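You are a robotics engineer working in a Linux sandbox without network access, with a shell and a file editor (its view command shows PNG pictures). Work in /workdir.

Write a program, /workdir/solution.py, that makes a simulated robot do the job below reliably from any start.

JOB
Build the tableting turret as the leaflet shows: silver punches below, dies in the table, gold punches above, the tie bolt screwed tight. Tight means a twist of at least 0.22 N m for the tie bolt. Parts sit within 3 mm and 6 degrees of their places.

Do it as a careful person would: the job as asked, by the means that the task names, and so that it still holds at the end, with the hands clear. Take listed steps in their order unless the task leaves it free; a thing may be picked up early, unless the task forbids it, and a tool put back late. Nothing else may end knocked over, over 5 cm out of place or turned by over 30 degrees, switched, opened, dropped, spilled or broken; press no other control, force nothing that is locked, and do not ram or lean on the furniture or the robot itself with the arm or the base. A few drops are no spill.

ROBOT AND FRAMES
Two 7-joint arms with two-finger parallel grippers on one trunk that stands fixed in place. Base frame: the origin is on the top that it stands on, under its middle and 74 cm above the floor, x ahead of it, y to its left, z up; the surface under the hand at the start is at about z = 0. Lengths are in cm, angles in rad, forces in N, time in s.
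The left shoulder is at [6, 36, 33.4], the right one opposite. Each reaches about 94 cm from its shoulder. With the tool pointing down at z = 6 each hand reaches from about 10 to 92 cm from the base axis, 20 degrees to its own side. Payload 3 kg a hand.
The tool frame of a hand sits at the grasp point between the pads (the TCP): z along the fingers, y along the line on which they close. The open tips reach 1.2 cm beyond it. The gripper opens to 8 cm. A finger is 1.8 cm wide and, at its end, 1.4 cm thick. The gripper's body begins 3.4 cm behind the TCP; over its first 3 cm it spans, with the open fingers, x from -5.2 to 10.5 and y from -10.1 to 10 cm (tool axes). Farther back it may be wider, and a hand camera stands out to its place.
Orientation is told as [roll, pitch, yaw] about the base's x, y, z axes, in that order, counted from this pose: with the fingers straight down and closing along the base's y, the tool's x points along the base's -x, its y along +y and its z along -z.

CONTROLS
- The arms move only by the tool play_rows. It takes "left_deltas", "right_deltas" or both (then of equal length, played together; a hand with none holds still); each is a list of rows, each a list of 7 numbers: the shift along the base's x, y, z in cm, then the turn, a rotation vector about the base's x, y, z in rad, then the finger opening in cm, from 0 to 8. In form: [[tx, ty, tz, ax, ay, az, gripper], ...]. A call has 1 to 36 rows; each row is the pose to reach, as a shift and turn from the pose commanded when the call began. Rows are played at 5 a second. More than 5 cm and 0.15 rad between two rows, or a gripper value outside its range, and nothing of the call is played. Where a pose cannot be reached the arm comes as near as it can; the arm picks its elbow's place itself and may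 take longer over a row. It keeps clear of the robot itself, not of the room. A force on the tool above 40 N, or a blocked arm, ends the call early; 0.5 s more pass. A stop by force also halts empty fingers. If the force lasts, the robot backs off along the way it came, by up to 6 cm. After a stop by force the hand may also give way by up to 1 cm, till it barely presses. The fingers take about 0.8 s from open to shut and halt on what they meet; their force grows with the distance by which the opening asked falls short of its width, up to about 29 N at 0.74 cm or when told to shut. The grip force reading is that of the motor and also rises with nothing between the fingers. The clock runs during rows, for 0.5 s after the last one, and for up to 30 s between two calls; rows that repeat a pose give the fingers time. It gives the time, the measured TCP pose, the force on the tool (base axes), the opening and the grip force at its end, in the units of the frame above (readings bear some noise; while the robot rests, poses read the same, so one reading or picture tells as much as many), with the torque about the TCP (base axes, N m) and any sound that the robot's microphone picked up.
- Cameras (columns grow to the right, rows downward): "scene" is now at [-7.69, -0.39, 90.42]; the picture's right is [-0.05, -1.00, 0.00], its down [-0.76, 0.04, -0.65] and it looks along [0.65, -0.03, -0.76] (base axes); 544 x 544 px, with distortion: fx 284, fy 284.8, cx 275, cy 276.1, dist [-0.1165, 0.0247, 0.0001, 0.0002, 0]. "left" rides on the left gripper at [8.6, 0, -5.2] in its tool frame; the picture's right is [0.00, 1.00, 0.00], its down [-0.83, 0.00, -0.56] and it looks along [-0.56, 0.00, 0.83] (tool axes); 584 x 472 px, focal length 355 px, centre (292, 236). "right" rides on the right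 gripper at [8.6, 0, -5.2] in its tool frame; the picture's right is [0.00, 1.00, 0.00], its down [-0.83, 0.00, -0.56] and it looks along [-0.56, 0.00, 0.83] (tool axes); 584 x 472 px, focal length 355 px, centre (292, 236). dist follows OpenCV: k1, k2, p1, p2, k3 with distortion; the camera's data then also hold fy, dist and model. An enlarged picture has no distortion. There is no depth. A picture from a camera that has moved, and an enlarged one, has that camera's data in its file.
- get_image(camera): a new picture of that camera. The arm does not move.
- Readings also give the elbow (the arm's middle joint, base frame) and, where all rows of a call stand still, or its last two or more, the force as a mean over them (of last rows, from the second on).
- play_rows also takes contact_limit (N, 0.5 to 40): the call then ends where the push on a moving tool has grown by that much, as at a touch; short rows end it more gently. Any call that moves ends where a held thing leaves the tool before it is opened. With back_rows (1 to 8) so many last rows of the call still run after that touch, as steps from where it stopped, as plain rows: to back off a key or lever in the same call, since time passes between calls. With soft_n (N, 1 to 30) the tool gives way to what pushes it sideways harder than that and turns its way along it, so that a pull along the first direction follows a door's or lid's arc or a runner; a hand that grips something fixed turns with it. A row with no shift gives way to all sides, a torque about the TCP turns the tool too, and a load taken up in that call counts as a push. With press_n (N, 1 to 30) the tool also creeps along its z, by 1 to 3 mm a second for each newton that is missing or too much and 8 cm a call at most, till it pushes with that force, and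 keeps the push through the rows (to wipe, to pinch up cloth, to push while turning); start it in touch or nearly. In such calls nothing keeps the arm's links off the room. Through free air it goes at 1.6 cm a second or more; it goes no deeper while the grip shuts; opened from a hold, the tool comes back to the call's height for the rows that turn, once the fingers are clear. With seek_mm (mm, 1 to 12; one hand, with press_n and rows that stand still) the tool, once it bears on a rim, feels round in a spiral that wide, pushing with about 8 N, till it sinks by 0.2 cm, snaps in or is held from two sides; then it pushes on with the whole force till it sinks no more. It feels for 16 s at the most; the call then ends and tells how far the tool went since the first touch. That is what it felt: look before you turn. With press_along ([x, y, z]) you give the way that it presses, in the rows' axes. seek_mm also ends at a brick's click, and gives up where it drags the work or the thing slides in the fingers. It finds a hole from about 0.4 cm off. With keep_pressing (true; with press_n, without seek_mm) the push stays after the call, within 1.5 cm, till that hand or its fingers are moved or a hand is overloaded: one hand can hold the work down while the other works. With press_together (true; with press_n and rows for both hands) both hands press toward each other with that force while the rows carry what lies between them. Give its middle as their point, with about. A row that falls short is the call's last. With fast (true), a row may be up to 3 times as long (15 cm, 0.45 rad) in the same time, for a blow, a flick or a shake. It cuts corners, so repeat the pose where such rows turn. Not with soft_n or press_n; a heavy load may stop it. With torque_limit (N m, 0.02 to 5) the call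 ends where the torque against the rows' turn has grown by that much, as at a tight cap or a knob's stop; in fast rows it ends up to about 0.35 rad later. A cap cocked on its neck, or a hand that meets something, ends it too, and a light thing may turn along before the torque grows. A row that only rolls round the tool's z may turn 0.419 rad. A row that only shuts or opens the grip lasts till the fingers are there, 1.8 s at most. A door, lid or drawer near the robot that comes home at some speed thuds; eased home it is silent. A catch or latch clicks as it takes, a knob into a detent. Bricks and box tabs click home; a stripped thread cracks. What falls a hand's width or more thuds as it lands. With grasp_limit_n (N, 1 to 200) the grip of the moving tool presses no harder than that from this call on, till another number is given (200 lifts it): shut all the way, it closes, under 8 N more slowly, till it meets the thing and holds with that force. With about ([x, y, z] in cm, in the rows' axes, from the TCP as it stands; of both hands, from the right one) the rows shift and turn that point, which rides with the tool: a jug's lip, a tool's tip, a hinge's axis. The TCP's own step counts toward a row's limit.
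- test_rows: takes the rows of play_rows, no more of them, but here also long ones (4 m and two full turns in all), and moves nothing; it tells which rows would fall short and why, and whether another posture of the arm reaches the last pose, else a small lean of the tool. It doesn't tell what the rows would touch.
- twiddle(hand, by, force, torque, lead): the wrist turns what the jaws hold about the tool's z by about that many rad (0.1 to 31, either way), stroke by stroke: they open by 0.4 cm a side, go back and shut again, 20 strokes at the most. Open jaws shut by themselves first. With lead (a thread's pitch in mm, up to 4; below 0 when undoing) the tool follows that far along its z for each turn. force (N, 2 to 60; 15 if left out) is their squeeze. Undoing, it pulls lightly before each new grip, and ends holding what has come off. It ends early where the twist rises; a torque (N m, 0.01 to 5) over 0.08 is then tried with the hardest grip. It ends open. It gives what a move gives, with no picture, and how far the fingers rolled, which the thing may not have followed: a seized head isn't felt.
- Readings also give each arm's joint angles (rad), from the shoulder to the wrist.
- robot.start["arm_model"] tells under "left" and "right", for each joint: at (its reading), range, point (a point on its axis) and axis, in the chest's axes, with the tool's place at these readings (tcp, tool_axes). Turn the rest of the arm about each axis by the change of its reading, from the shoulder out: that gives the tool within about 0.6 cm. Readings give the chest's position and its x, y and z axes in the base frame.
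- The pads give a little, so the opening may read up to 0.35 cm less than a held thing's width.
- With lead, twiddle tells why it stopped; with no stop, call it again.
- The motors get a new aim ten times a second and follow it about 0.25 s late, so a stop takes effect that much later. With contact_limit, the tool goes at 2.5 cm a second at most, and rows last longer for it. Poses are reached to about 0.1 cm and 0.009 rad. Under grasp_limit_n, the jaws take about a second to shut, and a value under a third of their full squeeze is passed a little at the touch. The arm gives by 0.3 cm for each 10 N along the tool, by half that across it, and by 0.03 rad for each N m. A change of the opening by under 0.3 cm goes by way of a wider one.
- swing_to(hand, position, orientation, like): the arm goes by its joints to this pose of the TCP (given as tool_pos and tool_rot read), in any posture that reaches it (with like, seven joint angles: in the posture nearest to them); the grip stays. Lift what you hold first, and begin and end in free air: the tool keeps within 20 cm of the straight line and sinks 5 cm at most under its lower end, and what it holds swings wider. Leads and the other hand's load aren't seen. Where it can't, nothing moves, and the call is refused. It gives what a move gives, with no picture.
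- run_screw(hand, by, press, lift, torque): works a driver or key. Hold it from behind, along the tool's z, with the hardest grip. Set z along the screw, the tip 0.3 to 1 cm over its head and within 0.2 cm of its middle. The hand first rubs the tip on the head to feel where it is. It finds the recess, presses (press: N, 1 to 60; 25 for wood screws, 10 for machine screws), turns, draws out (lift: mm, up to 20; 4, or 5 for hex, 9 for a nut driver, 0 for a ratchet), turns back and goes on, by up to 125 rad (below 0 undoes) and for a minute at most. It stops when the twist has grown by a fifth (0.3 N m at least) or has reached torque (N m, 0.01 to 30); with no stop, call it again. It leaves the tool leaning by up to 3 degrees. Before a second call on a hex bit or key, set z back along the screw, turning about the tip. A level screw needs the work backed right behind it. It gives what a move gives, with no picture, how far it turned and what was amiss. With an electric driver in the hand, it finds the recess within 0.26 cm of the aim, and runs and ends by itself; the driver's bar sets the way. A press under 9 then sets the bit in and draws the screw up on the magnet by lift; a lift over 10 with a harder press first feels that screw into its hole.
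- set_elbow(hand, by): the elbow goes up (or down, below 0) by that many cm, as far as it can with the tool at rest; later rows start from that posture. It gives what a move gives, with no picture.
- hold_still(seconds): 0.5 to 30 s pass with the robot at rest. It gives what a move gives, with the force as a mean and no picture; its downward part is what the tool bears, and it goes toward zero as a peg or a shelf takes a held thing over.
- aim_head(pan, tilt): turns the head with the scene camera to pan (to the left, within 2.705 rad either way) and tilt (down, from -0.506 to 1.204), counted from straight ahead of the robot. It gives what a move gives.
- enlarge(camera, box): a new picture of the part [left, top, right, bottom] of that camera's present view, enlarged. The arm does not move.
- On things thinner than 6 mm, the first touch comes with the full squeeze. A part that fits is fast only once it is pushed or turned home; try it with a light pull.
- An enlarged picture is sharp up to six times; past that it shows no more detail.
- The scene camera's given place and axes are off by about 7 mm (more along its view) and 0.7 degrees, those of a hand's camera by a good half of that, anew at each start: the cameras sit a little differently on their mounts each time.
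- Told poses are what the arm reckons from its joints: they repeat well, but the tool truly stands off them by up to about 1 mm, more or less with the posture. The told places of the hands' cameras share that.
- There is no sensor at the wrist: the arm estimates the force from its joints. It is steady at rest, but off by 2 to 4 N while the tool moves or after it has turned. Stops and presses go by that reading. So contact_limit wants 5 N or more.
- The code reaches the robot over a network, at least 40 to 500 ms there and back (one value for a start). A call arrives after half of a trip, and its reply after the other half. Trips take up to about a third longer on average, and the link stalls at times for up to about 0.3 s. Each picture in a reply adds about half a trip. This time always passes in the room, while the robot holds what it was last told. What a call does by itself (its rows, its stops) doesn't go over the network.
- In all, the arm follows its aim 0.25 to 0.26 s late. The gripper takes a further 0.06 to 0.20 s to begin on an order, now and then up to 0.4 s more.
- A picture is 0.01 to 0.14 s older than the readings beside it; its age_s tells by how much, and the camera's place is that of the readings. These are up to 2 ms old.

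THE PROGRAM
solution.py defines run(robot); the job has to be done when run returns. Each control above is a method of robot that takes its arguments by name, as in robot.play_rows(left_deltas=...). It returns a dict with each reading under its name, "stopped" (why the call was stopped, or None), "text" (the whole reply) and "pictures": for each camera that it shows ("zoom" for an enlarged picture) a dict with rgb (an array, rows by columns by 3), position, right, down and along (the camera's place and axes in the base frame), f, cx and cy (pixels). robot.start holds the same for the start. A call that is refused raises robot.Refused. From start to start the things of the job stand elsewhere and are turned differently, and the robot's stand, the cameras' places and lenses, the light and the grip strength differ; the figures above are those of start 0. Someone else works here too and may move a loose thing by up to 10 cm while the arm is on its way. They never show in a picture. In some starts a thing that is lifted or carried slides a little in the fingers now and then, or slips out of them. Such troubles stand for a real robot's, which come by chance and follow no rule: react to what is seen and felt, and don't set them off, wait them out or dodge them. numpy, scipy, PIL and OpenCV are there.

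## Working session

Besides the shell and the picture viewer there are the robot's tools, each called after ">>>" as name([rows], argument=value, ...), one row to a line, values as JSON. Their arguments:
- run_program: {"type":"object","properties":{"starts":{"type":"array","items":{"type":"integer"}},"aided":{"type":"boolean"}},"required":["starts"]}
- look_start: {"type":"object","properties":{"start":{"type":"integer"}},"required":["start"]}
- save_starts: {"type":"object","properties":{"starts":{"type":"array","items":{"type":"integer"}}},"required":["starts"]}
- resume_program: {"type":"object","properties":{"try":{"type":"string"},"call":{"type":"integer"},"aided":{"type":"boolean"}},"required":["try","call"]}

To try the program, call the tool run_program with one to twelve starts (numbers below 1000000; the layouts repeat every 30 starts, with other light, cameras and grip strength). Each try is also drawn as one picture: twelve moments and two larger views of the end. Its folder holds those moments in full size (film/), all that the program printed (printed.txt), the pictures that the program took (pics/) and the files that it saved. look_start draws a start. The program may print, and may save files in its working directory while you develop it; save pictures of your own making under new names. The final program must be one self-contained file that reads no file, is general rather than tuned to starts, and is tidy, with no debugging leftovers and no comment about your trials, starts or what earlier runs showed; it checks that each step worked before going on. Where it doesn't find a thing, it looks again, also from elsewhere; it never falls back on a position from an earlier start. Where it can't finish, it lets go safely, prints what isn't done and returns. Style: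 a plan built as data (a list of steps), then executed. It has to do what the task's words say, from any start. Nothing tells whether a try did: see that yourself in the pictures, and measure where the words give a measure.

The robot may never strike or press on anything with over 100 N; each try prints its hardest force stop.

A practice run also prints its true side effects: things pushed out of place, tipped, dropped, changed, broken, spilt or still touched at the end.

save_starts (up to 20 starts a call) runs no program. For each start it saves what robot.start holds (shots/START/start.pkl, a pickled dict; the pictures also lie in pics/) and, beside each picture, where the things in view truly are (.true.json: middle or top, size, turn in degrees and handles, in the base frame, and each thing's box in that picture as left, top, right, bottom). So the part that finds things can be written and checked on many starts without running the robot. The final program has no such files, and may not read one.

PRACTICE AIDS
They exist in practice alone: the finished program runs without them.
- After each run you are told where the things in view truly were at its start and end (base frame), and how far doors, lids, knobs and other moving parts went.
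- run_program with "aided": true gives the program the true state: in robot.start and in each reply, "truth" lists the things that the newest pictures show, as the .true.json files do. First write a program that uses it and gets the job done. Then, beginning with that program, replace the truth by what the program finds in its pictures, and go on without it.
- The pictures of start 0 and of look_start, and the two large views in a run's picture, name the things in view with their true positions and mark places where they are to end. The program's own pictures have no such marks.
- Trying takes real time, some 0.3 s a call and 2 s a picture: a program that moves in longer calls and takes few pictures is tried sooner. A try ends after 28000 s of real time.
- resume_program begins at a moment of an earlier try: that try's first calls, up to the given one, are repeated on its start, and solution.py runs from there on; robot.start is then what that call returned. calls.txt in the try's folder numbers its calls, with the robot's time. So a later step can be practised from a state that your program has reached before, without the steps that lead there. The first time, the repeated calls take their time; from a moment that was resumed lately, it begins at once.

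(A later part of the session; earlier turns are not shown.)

```bash
cd /workdir; cat src/g_scene.py
```

```text
# ---------------------------------------------------------------- keeping track of the things

VIEWS = np.array([turn(azimuth * Z) @ turn(tilt * Y) @ turn(roll * Z) @ DOWN for tilt in (0, 0.3, 0.55, 0.8)
                  for azimuth in around(8 if tilt else 1) for roll in around(8)])
SWEEP = [np.array([x, y, 0]) for x, y in ((0, 24), (0, 0), (0, -24), (14, -36), (14, 36), (-14, 14), (-14, -14))]
COCKED = [turn(angle * Z) @ pose((0.2, 0, 2.8)) @ turn(0.5 * Y) @ pose(-1.11 * Z) for angle in around(6)]   # in a pocket
SURE, LIKELY = 0.75, 0.55   # how well pictures have to bear a thing out
SEATED = 0.4                # a part that is seen this near to a place in a hole rests there


def area_round(point, reach):
    return np.clip([point[:2] - reach, point[:2] + reach], *BENCH)


def distinct(things):
    """The things in the order of their support, without those that stand where a surer one does."""
    kept = []
    for thing in sorted(things, key=lambda thing: -thing.support):
        if all(norm(thing.middle - other.middle) > 2.5 for other in kept):
            kept.append(thing)
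    return kept


def clearance(thing, others):
    """The room between a part and the other things; below zero if they overlap."""
    centres = apply(thing.pose, thing.kind.balls[:, :3])
    return min((other.distance(centres) - thing.kind.balls[:, 3]).min() for other in others if other is not thing)


def reaches_into(part, hole):
    """Whether a part stands in a hole, or leans in it no more than the hole allows."""
    foot, axis = (part.pose - hole.pose)[:3, 3], part.pose[:3, 2]
    mouth = foot + axis * (hole.depth - foot[2]) / max(axis[2], 0.1)
    return -0.5 < foot[2] < hole.depth + 0.5 and norm(foot[:2]) < 1 and norm(mouth[:2]) < 0.6 + 0.2 * min(foot[2], 2)


class Scene:
    """What stands on the bench, and the looking that keeps this up to date."""

    def __init__(self, robot):
        self.things = [Thing(POLE, pose())]
        self.arms = [Arm(name, robot, self.things) for name in ("left", "right")]
        for arm, other in zip(self.arms, self.arms[::-1]):
            arm.other = other
            self.things.append(Thing(PEDESTAL, pose(arm.kinematics.shoulder * [1, 1, 0])))
        self.lost = []              # things that are not where they were
        self.zone = BENCH           # the part of the bench that belongs to this job

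    def all(self, *kinds):
        return [thing for thing in self.things if thing.kind in kinds]

    def solid(self, *but):
        return [thing for thing in self.things if thing.kind not in (UNSEEN, BEHIND_LEAFLET) and thing not in but]

    def look(self, point, distance, earlier=(), slant=0.0):
        """A picture of a point from about this distance and slant, and from elsewhere than the earlier pictures."""
        ways = -VIEWS[:, :3, 2]
        bias = 2.5 * np.abs(np.arccos(ways[:, 2].clip(0, 1)) - slant)
        for picture in earlier:
            bias += 4 * np.exp(-(norm(ways - unit(picture.eye - point), axis=1) / (0.3 + 0.4 * slant)) ** 2)
        for thing in self.solid(*self.lost):
            bias += 3 * thing.hides(point + distance * ways, point + Z, 0.3)
        for reach in (distance, 1.3 * distance, 1.7 * distance):
            options = []
            for arm in self.arms:
                costs, postures = arm.rate_poses(pose(point) @ VIEWS @ pose(-reach * Z) @ inv(arm.lens.mount))
                options.append((np.min(costs + bias), arm, postures[np.argmin(costs + bias)]))
            cost, arm, posture = min(options, key=lambda option: option[0])
            if np.isfinite(cost):
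                arm.travel(posture)
                return arm.picture()
        raise Trouble("no camera can be brought to look there")

    def close_ups(self, point):
        first = self.look(point, 26, (), 0.55)
        return [first, self.look(point, 26, [first], 0.55)]

    # -- the first look round

    def survey(self):
        """Finds the racks and the leaflet, calibrates the cameras on the racks, and finds the loose parts."""
        unseen = Thing(UNSEEN, pose(28 * Z))
        self.things[:] = self.all(POLE, PEDESTAL) + [unseen]
        for arm in self.arms:
            arm.lens.error = np.zeros(7)
            arm.line(pose(max(44 - arm.tool[2, 3], 0) * Z) @ arm.aim, 20)
        views = (self.look(BENCH.mean(0) @ [X, Y] + offset, 55) for offset in SWEEP)
        overview = [next(views) for _ in range(3)]
        for kind, punch in STOCK.items():
            rack, = self.discover(kind, 1, BENCH, overview, views, self.judge_rack)
            self.things += [Thing(punch, slot.pose, slot) for slot in slots(rack, punch)]
        middle = np.mean([rack.pose[:3, 3] for rack in self.all(*STOCK)], axis=0)
        leaflet, = self.discover(LEAFLET, 1, area_round(middle, 22), overview, views,
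                                 lambda guess, _: self.judge_apart(guess, overview))
        self.things.append(Thing(BEHIND_LEAFLET, leaflet.pose))
        unseen.pose = pose(15 * Z)

        middle -= 16 * leaflet.pose[:3, 1]
        self.zone, close_ups = area_round(middle, np.array([36, 60])), []
        views = (self.look(middle - offset, 46) for offset in SWEEP)
        for arm in self.arms[::-1]:
            overview.append(next(views))
            close_ups += self.circle_rack(arm)
        overview.append(next(views))
        self.calibrate(overview + close_ups, 2.0)
        fit(leaflet, overview, self.solid(), 1.5)
        for kind, count in ((BASE, 1), (TABLE, 1), (GUIDE, 1), (TRAY, 0), (DIE, 4), (BOLT, 1)):
            self.discover(kind, count, self.zone, overview, views,
                          lambda guess, picture: self.judge_part(guess, picture, overview + close_ups))
        self.calibrate(overview + close_ups, 0.45)
        self.things.remove(unseen)

    def discover(self, kind, count, area, overview, views, judge):
        """Adds the things of a kind that the overview shows, taking more views until there are so many."""
        others, guesses, searched = self.solid(), [], 0
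        while True:
            for picture in overview[searched:]:
                for rest in [lying(kind), pose()] if kind is BOLT else [pose()]:
                    guesses += [(guess, picture) for guess in search(kind, rest, picture, area, others, 5 + 2 * count)]
            for guess, picture in guesses:
                guess.support = judge(guess, picture)
            found, searched = [], len(overview)
            DEBUG(kind.name, [(t.middle.round(1).tolist(), round(np.degrees(heading(t.pose))), round(float(t.support), 2)) for t in distinct([g for g, _ in guesses])[:count + 2]])
            for guess in distinct([guess for guess, _ in guesses]):
                if guess.support > 0.6 and (not kind.stack or clearance(guess, others) > -1):
                    found.append(guess)
            if len(found) >= count:
                self.things += found[:max(count, 1)]
                return found[:count]
            overview += [view for view in [next(views, None)] if view]
            if len(overview) == searched:
                raise Trouble(f"{count - len(found)} {kind.name} could not be found")

    def judge_rack(self, rack, picture):
        punches = [Thing(STOCK[rack.kind], slot.pose) for slot in slots(rack, STOCK[rack.kind])]
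        stock = np.mean([fit(punch, [picture], [rack] + punches, 0.3) for punch in punches])
        return (0.7 * fit(rack, [picture], self.solid() + punches, 0.3) + 0.3 * stock) ** 2

    def judge_apart(self, thing, pictures):
        """How well the pictures bear a thing out if each of them may have it in a slightly different place."""
        twins = [fit_nearby(thing, [picture], self.solid(), 1.2) for picture in pictures]
        shares = [visible_edges(picture, thing, self.solid())[2] + 1e-6 for picture in pictures]
        return np.average([twin.support for twin in twins], weights=shares)

    def judge_part(self, part, picture, pictures):
        if part.kind is BOLT and part.upright:
            top = pose(apply(part.pose, [BOLT.height * Z])[0])
            scan(part, top @ LEANS @ pose(-BOLT.height * Z), pictures, self.solid())
            return fit(part, pictures, self.solid(), 0.3, FREE)
        if part.kind is DIE and any(tray.distance(part.pose[None, :3, 3] + 0.1 * Z) < 0 for tray in self.all(TRAY)):
            ray = picture.eye - part.middle
            part.pose = pose(TRAY_FLOOR * ray / ray[2]) @ part.pose
        return fit(part, pictures, self.solid(), 0.4)

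    def circle_rack(self, arm):
        """Pictures of a rack from several sides and heights."""
        rounds = []
        for rack in self.all(*STOCK):
            way = rack.middle - arm.kinematics.shoulder
            rounds.append(arm.rate_poses(np.array([
                pose(rack.pose[:3, 3] + z * Z) @ turn((np.arctan2(way[1], way[0]) + arm.side * angle) * Z) @ DOWN
                for angle, z in ((1.6, 24), (0, 24), (-1.6, 24), (-3.1, 24), (-3.1, 38))])))
        costs, postures = min(rounds, key=lambda option: option[0].clip(0, 3).sum())
        pictures = []
        for posture in postures[np.isfinite(costs)]:
            arm.travel(posture)
            pictures.append(arm.picture())
        return pictures

    def calibrate(self, pictures, reach):
        """Corrects the cameras' mounts and the things' places until all pictures agree."""
        sightings, others = [], self.solid()
        for picture in pictures:
            for thing in self.all(*STOCK, *PLATES, UPPER, LOWER):
                if visible_edges(picture, thing, others)[2] > 0.4 and (reach < 1 or thing.kind is not LOWER):
                    twin = fit_nearby(thing, [picture], others, reach)
                    if twin.support > 0.7:
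                        sightings += [replace(s, thing=thing) for s in sight(picture, twin, self.solid(thing), 0.1)]
        if len(sightings) < 8:
            raise Trouble("the cameras could not be calibrated")
        for width in (3, 1, 0.3, 0.2):
            adjust(sightings, width, ON_TABLE, [arm.lens for arm in self.arms])
        DEBUG("calibrated", len(sightings), [(a.lens.error * [1, 1, 1, 100, 100, 100, 100]).round(2).tolist() for a in self.arms])

    # -- what sits where

    @property
    def base(self):
        return self.all(BASE)[0]

    def seated(self, *kinds):
        return [thing for kind in kinds for thing in self.all(kind) if thing.host is self.base]

    def vacant(self, kind, places):
        taken = [thing.place.pose for thing in self.all(kind) if thing.host and thing not in self.lost]
        return [place for place in places if all(norm((place.pose - T)[:2, 3]) > 1 for T in taken)]

    def open_seats(self, kind):
        seat = SEATS[kind]
        return self.vacant(kind, [Place(pose(station + seat.height * Z), self.base, seat.depth)
                                  for station in (STATIONS if seat.count > 1 else [0 * Z])])

    def open_slots(self, kind):
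        return self.vacant(kind, slots(self.all(SLOTS[kind][0])[0], kind)) if kind in SLOTS else []

    def group(self, thing):
        """The thing and all that sits together with it in the turret or a rack."""
        return [other for other in self.things if (other.host or other) is (thing.host or thing)]

    def shift(self, thing, new_pose):
        move = new_pose @ inv(thing.pose)
        for other in self.group(thing):
            other.pose = move @ other.pose

    # -- checking

    def confirm(self, thing, picture, reach):
        """Refines the place of a part that is about to be taken or has just been put on the bench."""
        twin = fit_nearby(thing, [picture], self.solid(), reach)
        DEBUG("   seen", r2(twin.support), "moved", r2(twin.middle - thing.middle), SPY.true(twin))
        if twin.support < 0.5:
            raise Trouble(f"the {thing.kind.name} is not where it should be", *filter(None, [thing.host, thing]))
        if thing.upright and not thing.kind.period:
            twin.pose = pose(twin.middle - thing.middle) @ thing.pose
        thing.pose = twin.pose

    def confirm_host(self, host, pictures):
        """Refines the place of the turret or a rack, if the pictures show enough of it from above."""
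        face = host.pose[:3, 3] + host.kind.face * Z
        pictures = [picture for picture in pictures if unit(picture.eye - face)[2] > 0.4]
        if not pictures:
            return
        share = max(visible_edges(picture, host, self.solid())[2] for picture in pictures)
        twin = fit_nearby(host, pictures, self.solid(), 0.75 if share > 0.5 else 0.3)
        DEBUG("   host", r2(share), r2(twin.support), "moved", r2(twin.middle - host.middle), SPY.true(twin))
        if twin.support > LIKELY and share > 0.28:
            self.shift(host, twin.pose)
        elif share > 0.5:
            raise Trouble(f"the {host.kind.name} is not where it should be", host)

    def confirm_grip(self, arm, picture):
        """Tells whether the part is still held as it was taken, and corrects the hold if it has slid."""
        thing, others = arm.held, self.solid(arm.held)
        twin = fit_in_hand(thing, arm.tool, picture, others)
        gain = twin.support - fit(replace(thing), [picture], others, 0.12, 0.04 * FREE)
        DEBUG("   held", SPY.true(thing), "grip", r2(deviation(twin, thing.pose)), r2(twin.support), r2(gain), "w", arm.width)
        if deviation(twin, thing.pose) < 0.55 or twin.support < SURE or gain < 0.08:
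            return True
        thing.pose, arm.grip = twin.pose, inv(twin.pose) @ arm.tool
        arm.hold = replace(arm.hold, tool=arm.grip)
        return False

    def rests(self, part, pictures):
        """Whether the pictures show a part all the way down in its hole."""
        others = self.solid(part)
        twin = fit_in_hole(part, pictures, others)
        DEBUG("   rest", part.kind.name, r2(twin.support), "moved", r2(twin.middle - part.middle), SPY.true(part))
        return twin.support > 0.6 and deviation(twin, part.pose) < 0.3 and not is_mere_hole(twin, pictures, others)

    def confirm_rest(self, part, pictures):
        """Checks that a part rests in its hole, and looks closer if the pictures leave doubt."""
        place = part.place
        if not self.rests(part, pictures):
            self.find(part)
            if not part.host or deviation(part, place.pose) > SEATED:
                raise Trouble(f"the {part.kind.name} does not rest at its place")

    # -- finding again

    def find(self, *things):
        """Finds these things and all that are lost, looking where they should be and then ever farther off."""
        self.lost += things
        while self.lost:
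            thing, finds = self.lost[0], []
            for views, lead in self.leads(thing):
                if all(norm(lead.middle - spot) > 2.5 for spot, _ in finds):
                    with suppress(Trouble):
                        finds.append((lead.middle, self.examine(thing, lead)))
                if any(found.support > max(SURE - 0.02 * views, LIKELY) for _, found in finds):
                    break
            best = max((found for _, found in finds), key=lambda found: found.support, default=None)
            if not best or best.support < LIKELY:
                raise Trouble(f"the {thing.kind.name} could not be found")
            self.adopt(thing, best)
            self.lost = [other for other in self.lost if other is not thing]
            DEBUG("   found", thing.kind.name, r2(thing.middle), "lean", r2(np.degrees(lean(thing.pose))), bool(thing.host), SPY.true(thing))

    def leads(self, thing):
        """Things that may be the lost one, each with the number of views from above that it took."""
        yield 0, thing
        last = thing.middle * [1, 1, 0]
        spots = sorted(spots_in(self.zone + [[12, 16], [0, -16]], 25), key=lambda spot: norm(spot - last))
        pictures = []
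        for spot in [last, last] + spots:
            with suppress(Trouble):
                pictures.append(self.look(spot, 45, pictures))
                for guess in distinct(self.guesses(thing, pictures[-1], spot, 26))[:2]:
                    if guess.support > 0.5:
                        yield len(pictures), guess

    def bystanders(self, thing):
        """The things that are known to be where they were, even if this one has moved."""
        return self.solid(*self.lost, *(self.group(thing) if thing.kind.period else []))

    def guesses(self, thing, picture, point, reach):
        """What looks like the thing, resting level on the bench or on another thing near this point."""
        kind, others = thing.kind, self.bystanders(thing)
        floors = [(0, area_round(point, reach))]
        if kind in (TABLE, GUIDE):
            floors.append((SEATS[kind].height, area_round(point, reach)))
        for other in self.all(TRAY, *PLATES, *STOCK) if kind is DIE else []:
            if norm((other.middle - point)[:2]) < reach + other.kind.radius:
                level = TRAY_FLOOR if other.kind is TRAY else other.pose[2, 3] + other.kind.face
                floors.append((level, area_round(other.middle, other.kind.radius + 2)))
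        rests = [pose()] if kind.period else [pose(), lying(kind)]
        return [guess for level, area in floors for rest in rests
                for guess in search(kind, pose(level * Z) @ rest, picture, area, others, 4)
                if self.can_rest(guess, others)]

    def holes(self, kind):
        return self.open_seats(kind) + self.open_slots(kind) if kind in SEATS else []

    def can_rest(self, part, others):
        """Whether a part has room where it is, and something under it; parts can reach into their holes."""
        centres, radii = apply(part.pose, part.kind.balls[:, :3]), part.kind.balls[:, 3]
        if any(reaches_into(part, hole) for hole in self.holes(part.kind)):
            return gaps(centres, radii, [other for other in others if other.kind is part.kind]).min() > -0.7
        x, y, _ = apply(inv(self.all(LEAFLET)[0].pose), [part.middle])[0]
        room = gaps(centres, radii, others)
        if (abs(x) < 24 and y > 2) or room.min(initial=0) < -0.7:
            return False
        touching = room < 0.6
        borne = touching & (gaps(centres - 0.3 * Z, radii, others) < room - 0.2)
        footing = ((centres[touching] - part.middle) @ SPINS[:, :3, 0].T).max(0, initial=-np.inf).min()
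        return part.kind.period > 0 or (borne.any() and footing > -2)

    def examine(self, thing, lead):
        """The best account of the thing that two close views of a lead give; a plain one counts for more."""
        kind, pictures, others = thing.kind, self.close_ups(lead.middle), self.bystanders(thing)
        guesses = [guess for picture in pictures for guess in self.guesses(thing, picture, lead.middle, 7 + kind.size)]
        fits = distinct([fit_nearby(guess, pictures, others, 0.45) for guess in distinct(guesses)[:4] + [lead]])
        for hole in self.holes(kind):
            if norm((hole.pose[:3, 3] - lead.middle)[:2]) < 8:
                part = Thing(kind, hole.pose, hole)
                fits += [part, fit_in_hole(part, pictures, others)]
                fits += [Thing(kind, hole.pose @ cocked) for cocked in COCKED if kind is DIE]
        options = [(0.12 if twin.host else 0.05, twin) for twin in fits if twin.support]
        if kind in SEATS:
            options += [(0, fit_freely(twin, views, others)) for twin in fits for views in (pictures, pictures[::-1])]
        for _, twin in options:
            if not twin.host and min(visible_edges(picture, twin, others)[2] for picture in pictures) < 0.3:
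                twin.support *= 0.8
        options = [(bonus + twin.support, twin) for bonus, twin in options
                   if norm((twin.middle - lead.middle)[:2]) < 8 and self.can_rest(twin, others)
                   and not is_mere_hole(twin, pictures, others)]
        DEBUG("   examined", r2(lead.middle, 1), [(r2(t.middle, 1), round(np.degrees(lean(t.pose))), r2(s)) for s, t in sorted(options, key=lambda o: -o[0])[:3]])
        return max(options, key=lambda option: option[0], default=(0, replace(lead, support=0)))[1]

    def adopt(self, thing, found):
        """Takes over where a thing was found; a plate that is still on the turret shows where that has gone."""
        kind, T = thing.kind, found.pose
        if kind.period:
            spin = heading(thing.pose) - heading(T)
            T = T @ turn((spin - wrap(spin, kind.period)) * Z)
            level = pose(T[:3, 3] * [1, 1, 0] + thing.pose[2, 3] * Z) @ turn(heading(T) * Z)
            if kind not in SEATS or (thing.host and deviation(found, level) < SEATED):
                return self.shift(thing, level)
        thing.pose, thing.place = T, None
        for hole in self.holes(kind):
            if deviation(thing, hole.pose) < SEATED:
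                thing.pose, thing.place = hole.pose, hole
```

```bash
cd /workdir; cat src/d_vision.py
```

```text
# ---------------------------------------------------------------- seeing

# How far a fit may move a thing: x, y, z and the turns about them.
ON_TABLE = np.array([3, 3, 1e-4, 1e-5, 1e-5, 0.3])
IN_HOLE = np.array([0.02, 0.02, 1, 1e-5, 1e-5, 0.02])
AT_HOME = np.array([0.02, 0.02, 0.02, 1e-5, 1e-5, 0.02])
IN_HAND = np.array([0.01, 0.1, 0.5, 0.004, 0.08, 0.05])
FREE = np.array([1, 1, 1, 0.15, 0.15, 0.15])
LEANS = np.array([turn(angle * np.array([np.cos(a), np.sin(a), 0]))
                  for angle in np.arange(0, 0.33, 0.015) for a in around(int(1 + 360 * angle))])
MOUNT_ERROR = np.array([0.4, 0.4, 0.4, 0.007, 0.007, 0.007, 0.005])     # shift, turn, focal length
EDGE_STRENGTH = 5.0         # grey levels a pixel, summed over the colours, from which an edge counts


class Lens:
    """A hand camera: its place on the tool as told, and how it truly differs from that."""

    def __init__(self, told, tool):
        self.told_mount = inv(tool) @ camera_pose(told)
        self.f, self.centre = told["f"], np.array([told["cx"], told["cy"]])
        self.size = np.array(told["rgb"].shape[1::-1])
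        self.error = np.zeros(7)

    @property
    def offset(self):
        return pose(self.error[:3]) @ turn(self.error[3:6])

    @property
    def mount(self):
        return self.told_mount @ self.offset


def camera_pose(told):
    axes = np.array([told["right"], told["down"], told["along"]]).T
    return pose(told["position"], Rotation.from_matrix(axes).as_matrix())


class Picture:
    """A hand camera's picture, with its gradients and the part of it that the fingers leave free."""

    def __init__(self, told, lens, opening):
        self.lens, self.told_pose = lens, camera_pose(told)
        self.told_f, self.centre = told["f"], np.array([told["cx"], told["cy"]]) - 0.5
        self.rgb = cv2.GaussianBlur(np.asarray(told["rgb"], np.float32), (0, 0), 0.7)
        self.gx, self.gy = gradients(self.rgb)
        self.free = np.zeros(self.rgb.shape[:2], np.uint8)
        self.free[3:-3, 3:-3] = 1
        tool = self.told_pose @ inv(lens.told_mount)
        pad = [(x, y, z) for x in (-1.05, 1.05) for y in (-0.12, 1.55) for z in (-1.15, 1.35)]
        shank = [(x, y + out, z) for x in (-1.25, 1.25) for y in (0.7, 1.7) for out, z in ((0, -1), (1.3, -3.4))]
        for side in (-1, 1):
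            for piece in (pad, shank):
                corners = self.project(apply(tool, (np.array(piece) + opening / 2 * Y) * [1, side, 1]))
                cv2.fillConvexPoly(self.free, cv2.convexHull(corners.astype(np.int32)), 0)

    @property
    def pose(self):
        return self.told_pose @ self.lens.offset

    @property
    def eye(self):
        return self.pose[:3, 3]

    @property
    def f(self):
        return self.told_f * (1 + self.lens.error[6])

    @property
    def matrix(self):
        return np.array([[self.f, 0, self.centre[0]], [0, self.f, self.centre[1]], [0, 0, 1]]) @ inv(self.pose)[:3]

    def rays(self, pixels):
        return np.c_[(pixels - self.centre) / self.f, np.ones(len(pixels))]

    def project(self, points):
        matrix = self.matrix
        image = points @ matrix[:, :3].T + matrix[:, 3]
        return np.where(image[..., 2:] > 0.5, image[..., :2] / np.maximum(image[..., 2:], 0.5), -1e4)

    def sample(self, image, points):
        pixels = self.project(points).astype(np.float32)
        values = cv2.remap(image, pixels.reshape(len(points), -1, 2), None, cv2.INTER_LINEAR)
        return values.reshape(points.shape[:-1] + image.shape[2:])

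    def edge_strength(self, points, ways):
        """How strongly the picture shows edges that run these ways at these points."""
        along = unit(self.project(points + 0.01 * ways) - self.project(points))
        gx, gy = self.sample(self.gx, points), self.sample(self.gy, points)
        across = gx * along[..., 1:] - gy * along[..., :1]
        return np.sqrt((3 * across ** 2 - 2 * (gx ** 2 + gy ** 2)).sum(-1).clip(0))

    def hue(self, points):
        """The colour that most of these points show."""
        red, green, blue = self.sample(self.rgb, points).T + 8
        if np.mean(blue > 1.55 * red) > 0.55:
            return "blue"
        return "gold" if np.mean((red > 1.45 * blue) & (green > 1.25 * blue)) > 0.3 else "grey"

    def from_above(self, z, corner, cells, grid):
        """Edge directions, as doubled angles, on a grid that lies level at height z."""
        to_world = np.array([[grid, 0, corner[0]], [0, grid, corner[1]], [0, 0, z], [0, 0, 1]])
        warp = self.matrix @ to_world
        flags = cv2.INTER_LINEAR | cv2.WARP_INVERSE_MAP
        blur = 0.45 * grid * self.told_f / max(self.eye[2] - z, 5)
        flat = cv2.warpPerspective(cv2.GaussianBlur(self.rgb, (0, 0), blur), warp, cells, flags=flags)
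        seen = cv2.erode(cv2.warpPerspective(self.free, warp, cells, flags=flags), np.ones((3, 3), np.uint8))
        seen &= warp[2, 0] * np.arange(cells[0]) + warp[2, 1] * np.arange(cells[1])[:, None] + warp[2, 2] > 0
        gx, gy = gradients(flat)
        doubled = ((gx + 1j * gy) ** 2).sum(-1)
        return seen * doubled / ((gx ** 2 + gy ** 2).sum(-1) + (2 * EDGE_STRENGTH) ** 2)


def gradients(rgb):
    return cv2.Scharr(rgb, -1, 1, 0) / 32, cv2.Scharr(rgb, -1, 0, 1) / 32


def visible_edges(picture, thing, others):
    """The thing's edge points that the picture should show, their directions, and their share of all."""
    eye = picture.eye
    points, ways = thing.edges(eye)
    facing = ~thing.hides(points, eye, -0.15)
    keep = facing & (picture.sample(picture.free, points) > 0)
    for other in others:
        if other is not thing and keep.any():
            keep &= ~other.hides(points + 0.4 * unit(eye - points), eye, 0.05)
    return points[keep], ways[keep], keep.sum() / max(facing.sum(), 1)


def agreement(strength):
    return strength ** 3 / (strength ** 3 + EDGE_STRENGTH ** 3)


def support(picture, thing, others=()):
    """How well the picture bears out the thing's edges, and what share of them it can show."""
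    points, ways, share = visible_edges(picture, thing, others)
    if len(points) < 8:
        return 0.0, 0.0
    across = unit(np.cross(points - picture.eye, ways))
    near = points[:, None] + np.linspace(-0.06, 0.06, 5)[:, None] * across[:, None]
    return float(agreement(picture.edge_strength(near, ways[:, None]).max(1)).mean()), share


def is_mere_hole(thing, pictures, others):
    """Whether what has the rim of a die lacks its bore and the even face round that."""
    if thing.kind is not DIE or lean(thing.pose) > 1:
        return False
    evidence = 0
    for picture in pictures:
        bore, share = support(picture, Thing(DIE_BORE, thing.pose), others)
        face = visible_edges(picture, Thing(DIE_FACE, thing.pose), others)[0]
        if len(face) and unit(picture.eye - thing.middle) @ thing.pose[:3, 2] > 0.5:
            slopes = norm(np.c_[picture.sample(picture.gx, face), picture.sample(picture.gy, face)], axis=1)
            evidence += share * (bore - agreement(slopes / 2).mean() - 0.33)
    return evidence < 0.03


def scan(thing, poses, pictures, others=()):
    """Moves the thing to that one of these poses which the pictures bear out best."""
    moves, scores = poses @ inv(thing.pose), np.zeros(len(poses))
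    for picture in pictures:
        points, ways, share = visible_edges(picture, thing, others)
        if share:
            turned = ways @ moves[:, :3, :3].transpose(0, 2, 1)
            scores += agreement(picture.edge_strength(apply(moves, points), turned)).sum(1)
    if scores.any():
        thing.pose = poses[scores.argmax()]


@dataclass
class Sighting:
    """Edge points of a thing, in its own frame, with the pixels at which a picture shows them."""
    picture: Picture
    thing: Thing
    points: np.ndarray
    ways: np.ndarray
    pixels: np.ndarray
    weights: np.ndarray


def sight(picture, thing, others, reach):
    """Looks across each visible edge of the thing for the edge in the picture. A list of one sighting, or none."""
    points, ways, _ = visible_edges(picture, thing, others)
    if len(points) < 8:
        return []
    pixel = norm(points - picture.eye, axis=1).mean() / picture.told_f
    reach = max(reach, 1.5 * pixel)
    steps = np.linspace(-reach, reach, int(np.clip(4 * reach / pixel, 9, 80)))
    across = unit(np.cross(points - picture.eye, ways))
    strength = picture.edge_strength(points[:, None] + steps[:, None] * across[:, None], ways[:, None])
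    strength = ndimage.gaussian_filter1d(strength, 0.8, axis=1)
    before, here, after = strength[:, :-2], strength[:, 1:-1], strength[:, 2:]
    merit = np.sqrt(here) * (here > before) * (here >= after) * np.exp(-(steps[1:-1] / reach) ** 2)
    best = np.arange(len(points)), merit.argmax(1)
    between = (after[best] - before[best]) / (4 * here[best] - 2 * before[best] - 2 * after[best] + 1e-6)
    offsets = steps[1:-1][best[1]] + between.clip(-1, 1) * (steps[1] - steps[0])
    weights = (merit[best] > 0) * here[best] ** 2 / (here[best] ** 2 + 2 * EDGE_STRENGTH ** 2)
    return [Sighting(picture, thing, apply(inv(thing.pose), points), ways @ thing.pose[:3, :3],
                     picture.project(points + offsets[:, None] * across), weights)]


def adjust(sightings, width, freedom, lenses=()):
    """Moves the sighted things, and corrects the given lenses, so that the edges meet their pixels."""
    things = list(dict.fromkeys(s.thing for s in sightings))
    first = 6 * len(things)
    spread = np.concatenate([freedom] * len(things) + [MOUNT_ERROR] * len(lenses))
    gone = np.concatenate([np.zeros(first)] + [lens.error for lens in lenses])
    rows, offsets = [], []
    for s in sightings:
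        points, camera = apply(s.thing.pose, s.points), s.picture.pose
        across = unit(np.cross(points - s.picture.eye, s.ways @ s.thing.pose[:3, :3].T))
        seen, way = apply(inv(camera), points), across @ camera[:3, :3]
        offsets.append((way * s.picture.rays(s.pixels)).sum(1) * seen[:, 2])
        row, k = np.zeros((len(points), len(gone))), 6 * things.index(s.thing)
        row[:, k:k + 6] = np.c_[across, np.cross(points - s.thing.middle, across)]
        if s.picture.lens in lenses:
            k = first + 7 * lenses.index(s.picture.lens)
            row[:, k:k + 7] = np.c_[-way, np.cross(way, seen), (way * seen)[:, :2].sum(1)]
        rows.append(row)
    rows, offsets, weights = np.vstack(rows), np.concatenate(offsets), np.concatenate([s.weights for s in sightings])
    step = np.zeros(len(gone))
    for scale in (1.0, 0.6, 0.4, 0.4):
        trust = weights / (1 + ((offsets - rows @ step) / (scale * width)) ** 2) / 0.15 ** 2
        step = np.linalg.solve((rows.T * trust) @ rows + np.diag(spread ** -2),
                               rows.T @ (trust * offsets) - gone / spread ** 2)
    for thing, move in zip(things, step[:first].reshape(-1, 6)):
        thing.pose = pose(thing.middle + move[:3]) @ turn(move[3:]) @ pose(-thing.middle) @ thing.pose
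    for lens, change in zip(lenses, step[first:].reshape(-1, 7)):
        lens.error = lens.error + change


def fit(thing, pictures, others=(), reach=0.5, freedom=ON_TABLE):
    """Moves the thing onto its edges in the pictures, and notes and returns how well they bear it out."""
    for width in np.geomspace(reach, 0.1, 5):
        sightings = [s for picture in pictures for s in sight(picture, thing, others, width)]
        if sightings:
            adjust(sightings, width, freedom)
    scores, shares = np.array([support(picture, thing, others) for picture in pictures]).T
    enough = 0.12 if thing.host else 0.5        # less needs to show of a part where one is expected
    thing.support = scores @ shares / max(shares.sum(), 1e-6) * min(1, shares.max() / enough)
    return thing.support


def fit_nearby(thing, pictures, others, reach):
    """A twin of the thing, fitted to the pictures within this reach of it."""
    twin, others = replace(thing), [other for other in others if other is not thing]
    step = reach / np.ceil(reach / 0.15)
    moves = shifts(X, -reach, reach, step)[:, None] @ shifts(Y, -reach, reach, step)
    scan(twin, moves.reshape(-1, 4, 4) @ twin.pose, pictures, others)
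    fit(twin, pictures, others, 0.25)
    return twin


def fit_lengthwise(rod, pictures, others, freedom=ON_TABLE):
    """Settles what the sides of a rod leave open: where along them it lies, and which way round."""
    side = unit(np.cross(rod.pose[:3, 2], Z + 1e-3 * X))
    half_turns = [Z, side] if freedom[3] > 0.01 else [Z]
    twins = [replace(rod, pose=pose(rod.middle) @ turn(np.pi * axis) @ pose(-rod.middle) @ rod.pose)
             for axis in [0 * Z] + half_turns]
    for twin in twins:
        scan(twin, twin.pose @ shifts(Z, -4, 4, 0.1), pictures, others)
        fit(twin, pictures, others, 0.25, freedom)
    best = max(twins, key=lambda twin: twin.support)
    rod.pose, rod.support = best.pose, best.support


def fit_freely(thing, pictures, others):
    """A twin of the thing that may lean, or lie higher up on the lines of sight of the first picture."""
    twin, eye = replace(thing, place=None), pictures[0].eye
    if thing.kind in RODS and thing.upright:
        scan(twin, np.r_[thing.pose @ LEANS, thing.pose @ pose(13 * Z) @ LEANS @ pose(-13 * Z)], pictures, others)
    else:
        ends = apply(thing.pose, [0 * Z, thing.kind.height * Z])
        rays, poses = (eye - ends) / (eye - ends)[:, 2:], []
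        for slope in np.arange(-3, 3.1, 0.15) if thing.kind in RODS else [0]:
            first, last = ends + rays * (abs(slope) + np.array([[slope], [-slope]]))
            sloped = pose((first + last) / 2) @ turn(np.cross(thing.pose[:3, 2], unit(last - first)))
            poses += list(shifts(rays.mean(0), -0.6, 9, 0.2) @ sloped @ pose(-thing.middle) @ thing.pose)
        scan(twin, np.array(poses), pictures, others)
    fit(twin, pictures, others, 0.5, FREE)
    if thing.kind in RODS and not thing.upright:
        fit_lengthwise(twin, pictures, others, FREE)
    return twin


def fit_in_hole(thing, pictures, others):
    """A twin of the thing, all the way down in its hole unless the pictures clearly show it higher up."""
    home, raised = replace(thing), replace(thing)
    scan(raised, shifts(Z, 0, thing.place.depth + 0.5, 0.05) @ thing.pose, pictures, others)
    gain = fit(raised, pictures, others, 0.2, IN_HOLE) - fit(home, pictures, others, 0.2, AT_HOME)
    return raised if gain > 0.08 else home


def fit_in_hand(thing, tool, picture, others):
    """A twin of a held thing, fitted as it can slide down and swing between the fingers."""
    across, up = tool[:3, 1], thing.pose[:3, 2]
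    pinch = thing.pose[:3, 3] + up * min((tool - thing.pose)[:3, 3] @ up, thing.kind.height - 0.5)
    frame = pose(pinch, np.transpose([np.cross(across, up), across, up]))
    view = copy(picture)
    view.told_pose = inv(frame) @ picture.told_pose
    held, *others = (replace(other, pose=inv(frame) @ other.pose) for other in [thing, *others])
    twins = [replace(held, pose=turn(angle * Y) @ pose(-slide * Z) @ held.pose)
             for slide in (0, 0.4, 0.8) for angle in (0, -0.05, 0.05, -0.11, 0.11, -0.2, 0.2)]
    best = max(twins, key=lambda twin: fit(twin, [view], others, 0.3, IN_HAND) - 0.08 * deviation(twin, held.pose))
    return replace(best, pose=frame @ best.pose)


def candidates(kind, rest, picture, area, count):
    """Poses at which the main edges of a thing that rests so match the picture best."""
    model = Thing(kind, rest)
    points, ways = model.edges(1e3 * Z + 1e-3 * X)
    keep = ~model.hides(points, 1e3 * Z, -0.15) & (np.abs(ways[:, 2]) < 0.8)
    if model.upright:
        keep &= np.abs(points[:, 2] - rest[2, 3] - kind.face) < 0.1
    z, period = points[keep, 2].mean(), kind.period if model.upright else 2 * np.pi
    spots, marks = points[keep] @ [1, 1j, 0], -(unit(ways[keep, :2]) @ [1, 1j]) ** 2
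    if kind is LEAFLET:         # its foot is a line that ends, unlike a seam in the bench
        spots, marks = np.r_[spots, spots / 3 + 22 * np.sign(spots.real)], np.r_[marks, -marks / 2]
    corner, cells = area[0], tuple(cv2.getOptimalDFTSize(int(n)) for n in (area[1] - area[0]) / kind.grid)
    spectrum = fft.fft2(picture.from_above(z, corner, cells, kind.grid).astype(np.complex64))
    best, angles = np.zeros(spectrum.shape, np.float32), np.zeros(spectrum.shape, np.float32)
    for angle in np.arange(0, period + 1e-3, 2.2 * kind.grid / np.abs(spots).max()):
        cell = np.round(spots * np.exp(1j * angle) / kind.grid)
        kernel = np.zeros_like(spectrum)
        np.add.at(kernel, (cell.imag.astype(int), cell.real.astype(int)), marks * np.exp(2j * angle) / keep.sum())
        score = fft.ifft2(spectrum * fft.fft2(kernel).conj()).real
        angles[score > best] = angle
        best = np.maximum(best, score)
    peaks = np.argwhere((best == ndimage.maximum_filter(best, 11)) & (best > 0.12))
    peaks = sorted(peaks, key=lambda peak: -best[tuple(peak)])[:count]
    return [pose((*(corner + peak[::-1] * kind.grid), 0)) @ turn(angles[tuple(peak)] * Z) @ rest for peak in peaks]


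def skin(picture, thing, others):
    """Points on the thing that tell its colour."""
    points = visible_edges(picture, thing, others)[0]
    local = apply(inv(thing.pose), points)
    return apply(thing.pose, np.r_[local * [0.85, 0.85, 1], local * [0.45, 0.45, 1]])


def search(kind, rest, picture, area, others=(), count=8):
    """Things of this kind that the picture may show within the area."""
    found = []
    poses = candidates(kind, rest, picture, area, count)
    if kind in (LEAFLET, UPPER_RACK):
        poses += [T @ turn(np.pi * Z) for T in poses]
    for T in poses:
        thing = Thing(kind, T)
        if fit(thing, [picture], others, 3 * kind.grid * (2 if kind is LEAFLET else 1)) > 0.3:
            if kind in RODS and not thing.upright:
                fit_lengthwise(thing, [picture], others)
            if thing.support > 0.3 and picture.hue(skin(picture, thing, others)) in kind.hue:
                found.append(thing)
    return found
```

```bash
cd /workdir; cat my/st.py my/dbg.sh my/ev.sh my/calls.py my/ed.py my/dev.py my/spy.py; ls my
```

```text
exec(open('/workdir/my/load.py').read()); exec(open('/workdir/my/spy.py').read())
class Null:
    start={'time':0}; Refused=KeyError
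Spy(Null())
import re
def states(run): return {n:b for n,b in pickle.load(open(f'/workdir/runs/{run}/states.pkl','rb')).items()}
def state_after(S,n): return restore(S[min(k for k in S if k>=n)])[0]
def state_before(S,n): return restore(S[max(k for k in S if k<=n)])[0]
def lines(run,pat): return [(int(l[1:].split()[0]),l) for l in open(f'/workdir/runs/{run}/debug.txt') if re.search(pat,l)]
def raw(t,pics,others):
    sc,sh=np.array([support(p,t,others) for p in pics]).T
    return sc@sh/max(sh.sum(),1e-6),sh
def redo(j,thing,pics,at):
    j.scene.close_ups=lambda p:pics
    if thing not in j.scene.lost: j.scene.lost.append(thing)
    return j.scene.examine(thing,Thing(thing.kind,pose(np.array(at)-thing.kind.height/2*Z)))
def fin(R): return {a.name[0]:{int(i):int(np.isfinite(c[i]).sum()) for i in np.flatnonzero(np.isfinite(c).any(1))} for a,(c,_) in R.items()}
def hname(h): return (r2(h.tool[2,3],1),round(np.degrees(np.arctan2(-h.tool[0,2],-h.tool[2,2]))))
#!/bin/bash
# dbg.sh run pattern before after [max]
grep -m${5:-1} -B$3 -A$4 -E "$2" /workdir/runs/$1/debug.txt | sed "s/np.float64//g; s/ cpu[0-9]*//; s/'//g; s/, /,/g" | cut -c1-250
#!/bin/bash
# ev.sh run [max]: faults, troubles, finds
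grep -E "FAULT|TROUBLE|found|nudge|drag" /workdir/runs/$1/debug.txt | sed "s/np.float64//g; s/ cpu[0-9]*//; s/'//g; s/, /,/g; s/  */ /g" | grep -v slipped| cut -c1-150 | head -${2:-16}
import sys,pickle
D=pickle.load(open(f'/workdir/runs/{sys.argv[1]}/log.pkl','rb'))
for i in range(int(sys.argv[2]),int(sys.argv[3])+1):
    k,a,r=D['log'][i-1];h=a.get('hand') or a.get('camera') or ('left' if 'left_deltas' in a else 'right')
    if k=='get_image' or isinstance(r,str): print(i,k,h,r if isinstance(r,str) else ''); continue
    print(i,k,h,r[h+'_tool_pos'],r[h+'_tool_rot'],'F',r[h+'_contact_force'],'w',r[h+'_width'],(r['stopped'] or '')[:70])
def sub(f,a,b,n=1):
    s=open(f).read(); assert a in s,(f,a); open(f,'w').write(s.replace(a,b,n))
def between(f,a,b,new):
    s=open(f).read(); i=s.index(a); j=s.index(b,i) if b else len(s); open(f,'w').write(s[:i]+new+s[j:])
A,B,C,D,E,F,G,H=['/workdir/src/'+n+'.py' for n in 'a_head b_things c_kin d_vision e_motion f_grasp g_scene h_job'.split()]


def run(robot,real=run):
    R=Spy(robot)
    try:
        if 'RESUME' in globals():
            global PLAN
            R.n=RESUME[0]; job,what=restore(base64.b64decode(RESUME[1])); PLAN=PLAN[:[s.what for s in PLAN].index(what)+RESUME[2]]
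            DEBUG("calibrated",0,[(a.lens.error * [1, 1, 1, 100, 100, 100, 100]).round(2).tolist() for a in job.arms])
            Job.__init__=lambda s,r:s.__dict__.update(job.__dict__)
        real(R)
    except SystemExit as e: print('EXIT',e)
    finally: R.save()
import pickle,time,traceback
KN={k.name:k for k in (BASE,TABLE,GUIDE,LOWER,UPPER,DIE,BOLT)}
def r2(v,n=2): return np.round(v,n).tolist()
SPY=None; OFFLINE='S0' in globals(); OUT=None if OFFLINE else open('debug.txt','w',1)
def DEBUG(*a): print(f'[{SPY.n} {SPY.st["time"]:.0f}s cpu{time.process_time():.0f}]',*a,file=OUT)
class Spy:
    def __init__(s,r):
        global SPY; SPY=s
        s.r=r; s.start=r.start; s.Refused=r.Refused; s.truth=r.start.get('truth'); s.log=[]; s.n=0; s.st=r.start
    def __getattr__(s,k):
        def f(**a):
            s.n+=1
            try: r=getattr(s.r,k)(**a)
            except s.Refused as e:
                s.log.append((k,a,str(e))); raise
            if r.get('truth') is not None and k=='get_image': s.truth=r['truth']
            s.log.append((k,a,r if k=='get_image' else {x:v for x,v in r.items() if x!='pictures'}))
            if 'time' in r and k!='get_image':
                s.st=r
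                ex=[l[:150] for l in r['text'].split('\n') if l and not l.startswith(('left_','right_','time','chest','head pan','left joints','right joints')) and 'as much as was asked' not in l]
                if ex: DEBUG('    #',k,ex)
            return r
        return f
    def true(s,thing,truth=None):
        c=[t for t in truth or s.truth or [] if t['name']==thing.kind.name]
        if not c: return None
        t=min(c,key=lambda t:norm(t['centre']-thing.middle))
        return 'off',r2(thing.middle-t['centre']),'tilt',t['tilt'],*(['yaw',round(np.degrees(wrap(heading(thing.pose)-np.radians(t['yaw']),QUARTER)),1)] if thing.kind.period else [])
    def save(s):
        if not OFFLINE: pickle.dump(dict(start=s.start,log=s.log),open('log.pkl','wb')); pickle.dump(STATES,open('states.pkl','wb'))
import io,zlib,base64
class Keeper(pickle.Pickler):
    def persistent_id(s,o):
        if isinstance(o,Spy): return 'SPY'
        if isinstance(o,Kind): return [k for k,v in globals().items() if v is o][0]
        if isinstance(o,type) and globals().get(o.__name__) is o and o is not Rotation: return o.__name__
class Loader(pickle.Unpickler):
    def persistent_load(s,k): return globals()[k]
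STATES={}
def keep(job,step):
    f=io.BytesIO(); Keeper(f).dump((job,step.what)); STATES.setdefault(SPY.n,zlib.compress(f.getvalue())); return ''
def DEBUG_STEP(job,step,done):
    if step not in done: DEBUG("STEP",step.what,keep(job,step))
def restore(b): return Loader(io.BytesIO(zlib.decompress(b))).load()
build.sh
calls.py
dbg.sh
dev.py
e1.py
e2.py
e3.py
e4.py
e5.py
e6.py
e7.py
ed.py
ev.sh
fault.py
geo.pkl
geo.py
held.py
k.py
load.py
mc.py
mc2.py
mcshow.py
mkres.py
mock.py
mont.py
mshow.py
reex.py
reh.sh
rehearse.py
replay.py
res.py
resume.py
seeks.py
sheet0.png
sheet12.png
sheet18.png
sheet24.png
sheet6.png
show.py
slides.py
spy.py
st.py
survey.py
survey.txt
t1.py
t10.py
t11.py
t12.py
t13.py
t14.py
t15.py
t16.py
t17.py
t18.py
t19.py
t2.py
t20.py
t21.py
t22.py
t23.py
t24.py
t3.py
t4.py
t5.py
t6.py
t7.py
t8.py
t9.py
top.py
xlib.py
```

```bash
cd /workdir; cp -r src /tmp/src_v4; my/dbg.sh 029_start34 "STEP fit the die table" 0 40; cat my/load.py
```

```text
[107 247s] STEP fit the die table 
[107 247s] take die table [89.8,-5.4,3.8] right cost 6.23 w 3.0 tilt 37
[111 257s]    seen 1.0 moved [0.04,0.11,0.0] (off,[-0.07,0.01,-0.05],tilt,0,yaw,(0.4))
[113 262s] TROUBLE the right hand did not get to the die table 
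[120 272s]    examined [89.8,-5.3,3.8] [([89.8,-5.4,3.8],0,1.03),([89.8,-5.4,3.9],0,0.97),([89.8,-5.4,3.9],0,0.97)]
[120 272s]    found die table [89.78,-5.36,3.85] lean 0.0 False (off,[-0.12,-0.06,-0.05],tilt,0,yaw,(0.3))
[124 287s]    host 0.69 0.98 moved [0.01,-0.02,-0.0] (off,[-0.09,-0.11,-0.03],tilt,0,yaw,(-0.1))
[124 287s]    rest lower punch 0.91 moved [-0.03,-0.03,-0.0] (off,[-0.09,-0.1,-0.03],tilt,0)
[124 287s]    rest lower punch 0.92 moved [0.0,0.05,-0.0] (off,[-0.09,-0.21,-0.03],tilt,0)
[124 287s]    rest lower punch 0.91 moved [-0.01,-0.04,-0.01] (off,[-0.08,-0.01,-0.03],tilt,0)
[124 287s]    rest lower punch 0.89 moved [-0.03,-0.02,-0.02] (off,[-0.09,-0.11,-0.03],tilt,0)
[124 287s] STEP fit the die table 
[124 287s] take die table [89.8,-5.4,3.8] right cost 6.31 w 3.0 tilt 37
[128 298s]    seen 1.0 moved [-0.01,-0.01,-0.0] (off,[-0.13,-0.07,-0.05],tilt,0,yaw,(0.4))
[130 302s] TROUBLE the right hand did not get to the die table 
[137 312s]    examined [89.8,-5.4,3.8] [([89.8,-5.3,3.8],0,1.03),([89.8,-5.3,3.8],0,0.97),([89.8,-5.3,3.8],0,0.97)]
[137 312s]    found die table [89.78,-5.34,3.85] lean 0.0 False (off,[-0.12,-0.04,-0.05],tilt,0,yaw,(0.4))
[141 326s]    host 0.69 0.97 moved [-0.0,0.02,-0.0] (off,[-0.09,-0.08,-0.03],tilt,0,yaw,(-0.2))
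[141 326s]    rest lower punch 0.92 moved [-0.02,-0.02,-0.0] (off,[-0.09,-0.07,-0.03],tilt,0)
[141 326s]    rest lower punch 0.89 moved [0.02,0.06,-0.01] (off,[-0.1,-0.18,-0.03],tilt,0)
[141 326s]    rest lower punch 0.94 moved [-0.0,-0.03,-0.01] (off,[-0.08,0.02,-0.03],tilt,0)
[141 326s]    rest lower punch 0.92 moved [-0.01,0.01,-0.01] (off,[-0.09,-0.1,-0.03],tilt,0)
[141 326s] STEP fit the die table 
[141 326s] take die table [89.8,-5.3,3.8] right cost 6.9 w 3.0 tilt 37
[145 337s]    seen 1.0 moved [0.01,0.01,0.0] (off,[-0.11,-0.02,-0.05],tilt,0,yaw,(0.4))
[147 341s] TROUBLE the right hand did not get to the die table 
[154 351s]    examined [89.8,-5.3,3.8] [([89.8,-5.3,3.8],0,1.02),([89.8,-5.3,3.8],0,0.97),([89.8,-5.3,3.8],0,0.97)]
[154 351s]    found die table [89.79,-5.33,3.85] lean 0.0 False (off,[-0.11,-0.03,-0.05],tilt,0,yaw,(0.4))
[158 366s]    host 0.69 0.98 moved [-0.0,-0.01,-0.0] (off,[-0.09,-0.09,-0.03],tilt,0,yaw,(0.1))
[158 366s]    rest lower punch 0.93 moved [-0.02,-0.04,-0.02] (off,[-0.09,-0.1,-0.03],tilt,0)
[158 366s]    rest lower punch 0.94 moved [0.02,0.03,-0.01] (off,[-0.08,-0.19,-0.03],tilt,0)
[158 366s]    rest lower punch 0.94 moved [0.03,-0.04,-0.01] (off,[-0.1,0.01,-0.03],tilt,0)
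[158 366s]    rest lower punch 0.89 moved [-0.0,-0.01,-0.01] (off,[-0.09,-0.08,-0.03],tilt,0)
[158 366s] STEP fit the die table 
[158 366s] take die table [89.8,-5.3,3.8] right cost 7.82 w 3.0 tilt 37
[162 377s]    seen 1.0 moved [0.02,0.02,0.0] (off,[-0.09,-0.01,-0.05],tilt,0,yaw,(0.4))
[164 381s] TROUBLE the right hand did not get to the die table 
[171 391s]    examined [89.8,-5.3,3.9] [([89.8,-5.4,3.9],0,1.02),([89.8,-5.4,3.9],0,0.97),([89.8,-5.4,3.9],0,0.97)]
[171 391s]    found die table [89.81,-5.39,3.85] lean 0.0 False (off,[-0.09,-0.09,-0.05],tilt,0,yaw,(0.3))
[175 405s]    host 0.7 0.97 moved [0.01,0.01,-0.0] (off,[-0.08,-0.08,-0.03],tilt,0,yaw,(0.0))
[175 405s]    rest lower punch 0.92 moved [-0.02,-0.03,-0.0] (off,[-0.08,-0.08,-0.03],tilt,0)
import glob,pickle,time,sys
exec(''.join(open(f).read() for f in sorted(glob.glob('/workdir/src/*.py'))))
def draw(pic,things,others=(),col=(255,0,0),im=None,s=1):
    if im is None: im=cv2.resize(pic.rgb.clip(0,255).astype(np.uint8),None,fx=s,fy=s,interpolation=cv2.INTER_CUBIC)
    for t in things:
        for u,v in pic.project(visible_edges(pic,t,others)[0]): cv2.circle(im,(int(((u+.5)*s-.5)*8),int(((v+.5)*s-.5)*8)),4,col,-1,cv2.LINE_AA,3)
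    return im
def sheet(ims,cols=3,out='/workdir/my/m.png'):
    h=max(i.shape[0] for i in ims);w=max(i.shape[1] for i in ims);M=np.zeros((h*((len(ims)+cols-1)//cols),w*cols,3),np.uint8)
    for k,i in enumerate(ims): M[h*(k//cols):h*(k//cols)+i.shape[0],w*(k%cols):w*(k%cols)+i.shape[1]]=i
    cv2.imwrite(out,M[...,::-1])
S0=pickle.load(open('/workdir/shots/1/start.pkl','rb'))
def toolof(st,h): return pose(st[h+'_tool_pos'],Rotation.from_euler('xyz',st[h+'_tool_rot']).as_matrix())@DOWN
def mklens(): return {h:Lens(S0['pictures'][h],toolof(S0,h)) for h in('left','right')}
KN={k.name:k for k in (BASE,TABLE,GUIDE,LOWER,UPPER,DIE,BOLT)}
import os,json
np.set_printoptions(linewidth=200,suppress=True)
if os.path.exists('/workdir/my/m.png'): os.remove('/workdir/my/m.png')
def picfiles(run): return sorted([f for f in glob.glob(run+'/pics/*.png') if '/000_' not in f],key=lambda f:int(f.split('/')[-1].split('_')[0]))
def logpics(run,only=None):
    D=pickle.load(open(f'/workdir/runs/{run}/log.pkl','rb'));st=D['start'];L={h:Lens(S0['pictures'][h] if 'pictures' not in st or h not in st['pictures'] else st['pictures'][h],toolof(st if h in st.get('pictures',{}) else S0,h)) for h in('left','right')};P=[]
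    for i,(k,a,r) in enumerate(D['log']):
        if k=="get_image" and only and i+1 not in only: continue
        if k=="get_image" and a["camera"] in L:
            p=Picture(r['pictures'][a['camera']],L[a['camera']],st[a['camera']+'_width']);p.n=i+1;p.truth=r.get('truth');P.append(p)
        elif isinstance(r,dict) and 'left_width' in r: st=r
    import re,ast
    c=re.findall(r'calibrated \d+ (.*)',open(f'/workdir/runs/{run}/debug.txt').read())
    if c:
        for h,e in zip(L,ast.literal_eval(c[-1])): L[h].error=np.array(e)/[1,1,1,100,100,100,100]
    return P
def crop(p,point,half=9,size=380,things=()):
    c=p.project(np.array([point],float))[0];r=half*p.f/norm(p.eye-point);s=size/2/r
    im=cv2.warpAffine(p.rgb.clip(0,255).astype(np.uint8),np.array([[s,0,size/2-s*c[0]],[0,s,size/2-s*c[1]]]),(size,size),flags=cv2.INTER_CUBIC)
    for t in things:
        for u,v in (p.project(visible_edges(p,t,())[0])-c)*s+size/2: cv2.circle(im,(int(u*8),int(v*8)),6,(255,0,0),-1,cv2.LINE_AA,3)
    return cv2.putText(im,str(getattr(p,'n','')),(3,16),0,.6,(255,255,0),2)
def seeing(P,point): return sorted([p for p in P if p.sample(p.free,np.array([point],float))[0]],key=lambda p:norm(p.eye-point))
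```

```bash
cd /workdir; my/dbg.sh 029_start54 "STEP fit ring die 4" 0 16; cat runs/029_start54/printed.txt | head -5
```

```text
[179 436s] STEP fit ring die 4 of 4 
[179 436s] take ring die [18.1,48.5,1.1] left cost 6.57 w 3.0 tilt 30
[185 448s] TROUBLE the left arm refused: it found no way there; nothing moved 
[185 448s] STEP fit ring die 4 of 4 
[185 448s] take ring die [18.1,48.5,1.1] left cost 5.75 w 3.0 tilt 30
[186 448s] TROUBLE the left arm refused: it found no way there; nothing moved 
[186 448s] STEP fit ring die 4 of 4 
[186 448s] take ring die [18.1,48.5,1.1] left cost 6.14 w 3.0 tilt 30
[187 448s] TROUBLE the left arm refused: it found no way there; nothing moved 
[187 448s] STEP fit ring die 4 of 4 
[187 448s] take ring die [18.1,48.5,1.1] left cost 6.11 w 3.0 tilt 30
[188 448s] TROUBLE the left arm refused: it found no way there; nothing moved 
[188 448s] STEP fit ring die 4 of 4 
[188 448s] take ring die [18.1,48.5,1.1] left cost 6.06 w 3.0 tilt 30
[189 448s] TROUBLE the left arm refused: it found no way there; nothing moved 
[189 448s] STEP fit ring die 4 of 4 
[189 448s] take ring die [18.1,48.5,1.1] left cost 6.58 w 3.0 tilt 30
fit ring die 4 of 4: the left arm refused: it found no way there; nothing moved
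fit ring die 4 of 4: the left arm refused: it found no way there; nothing moved
fit ring die 4 of 4: the left arm refused: it found no way there; nothing moved
fit ring die 4 of 4: the left arm refused: it found no way there; nothing moved
fit ring die 4 of 4: the left arm refused: it found no way there; nothing moved
```

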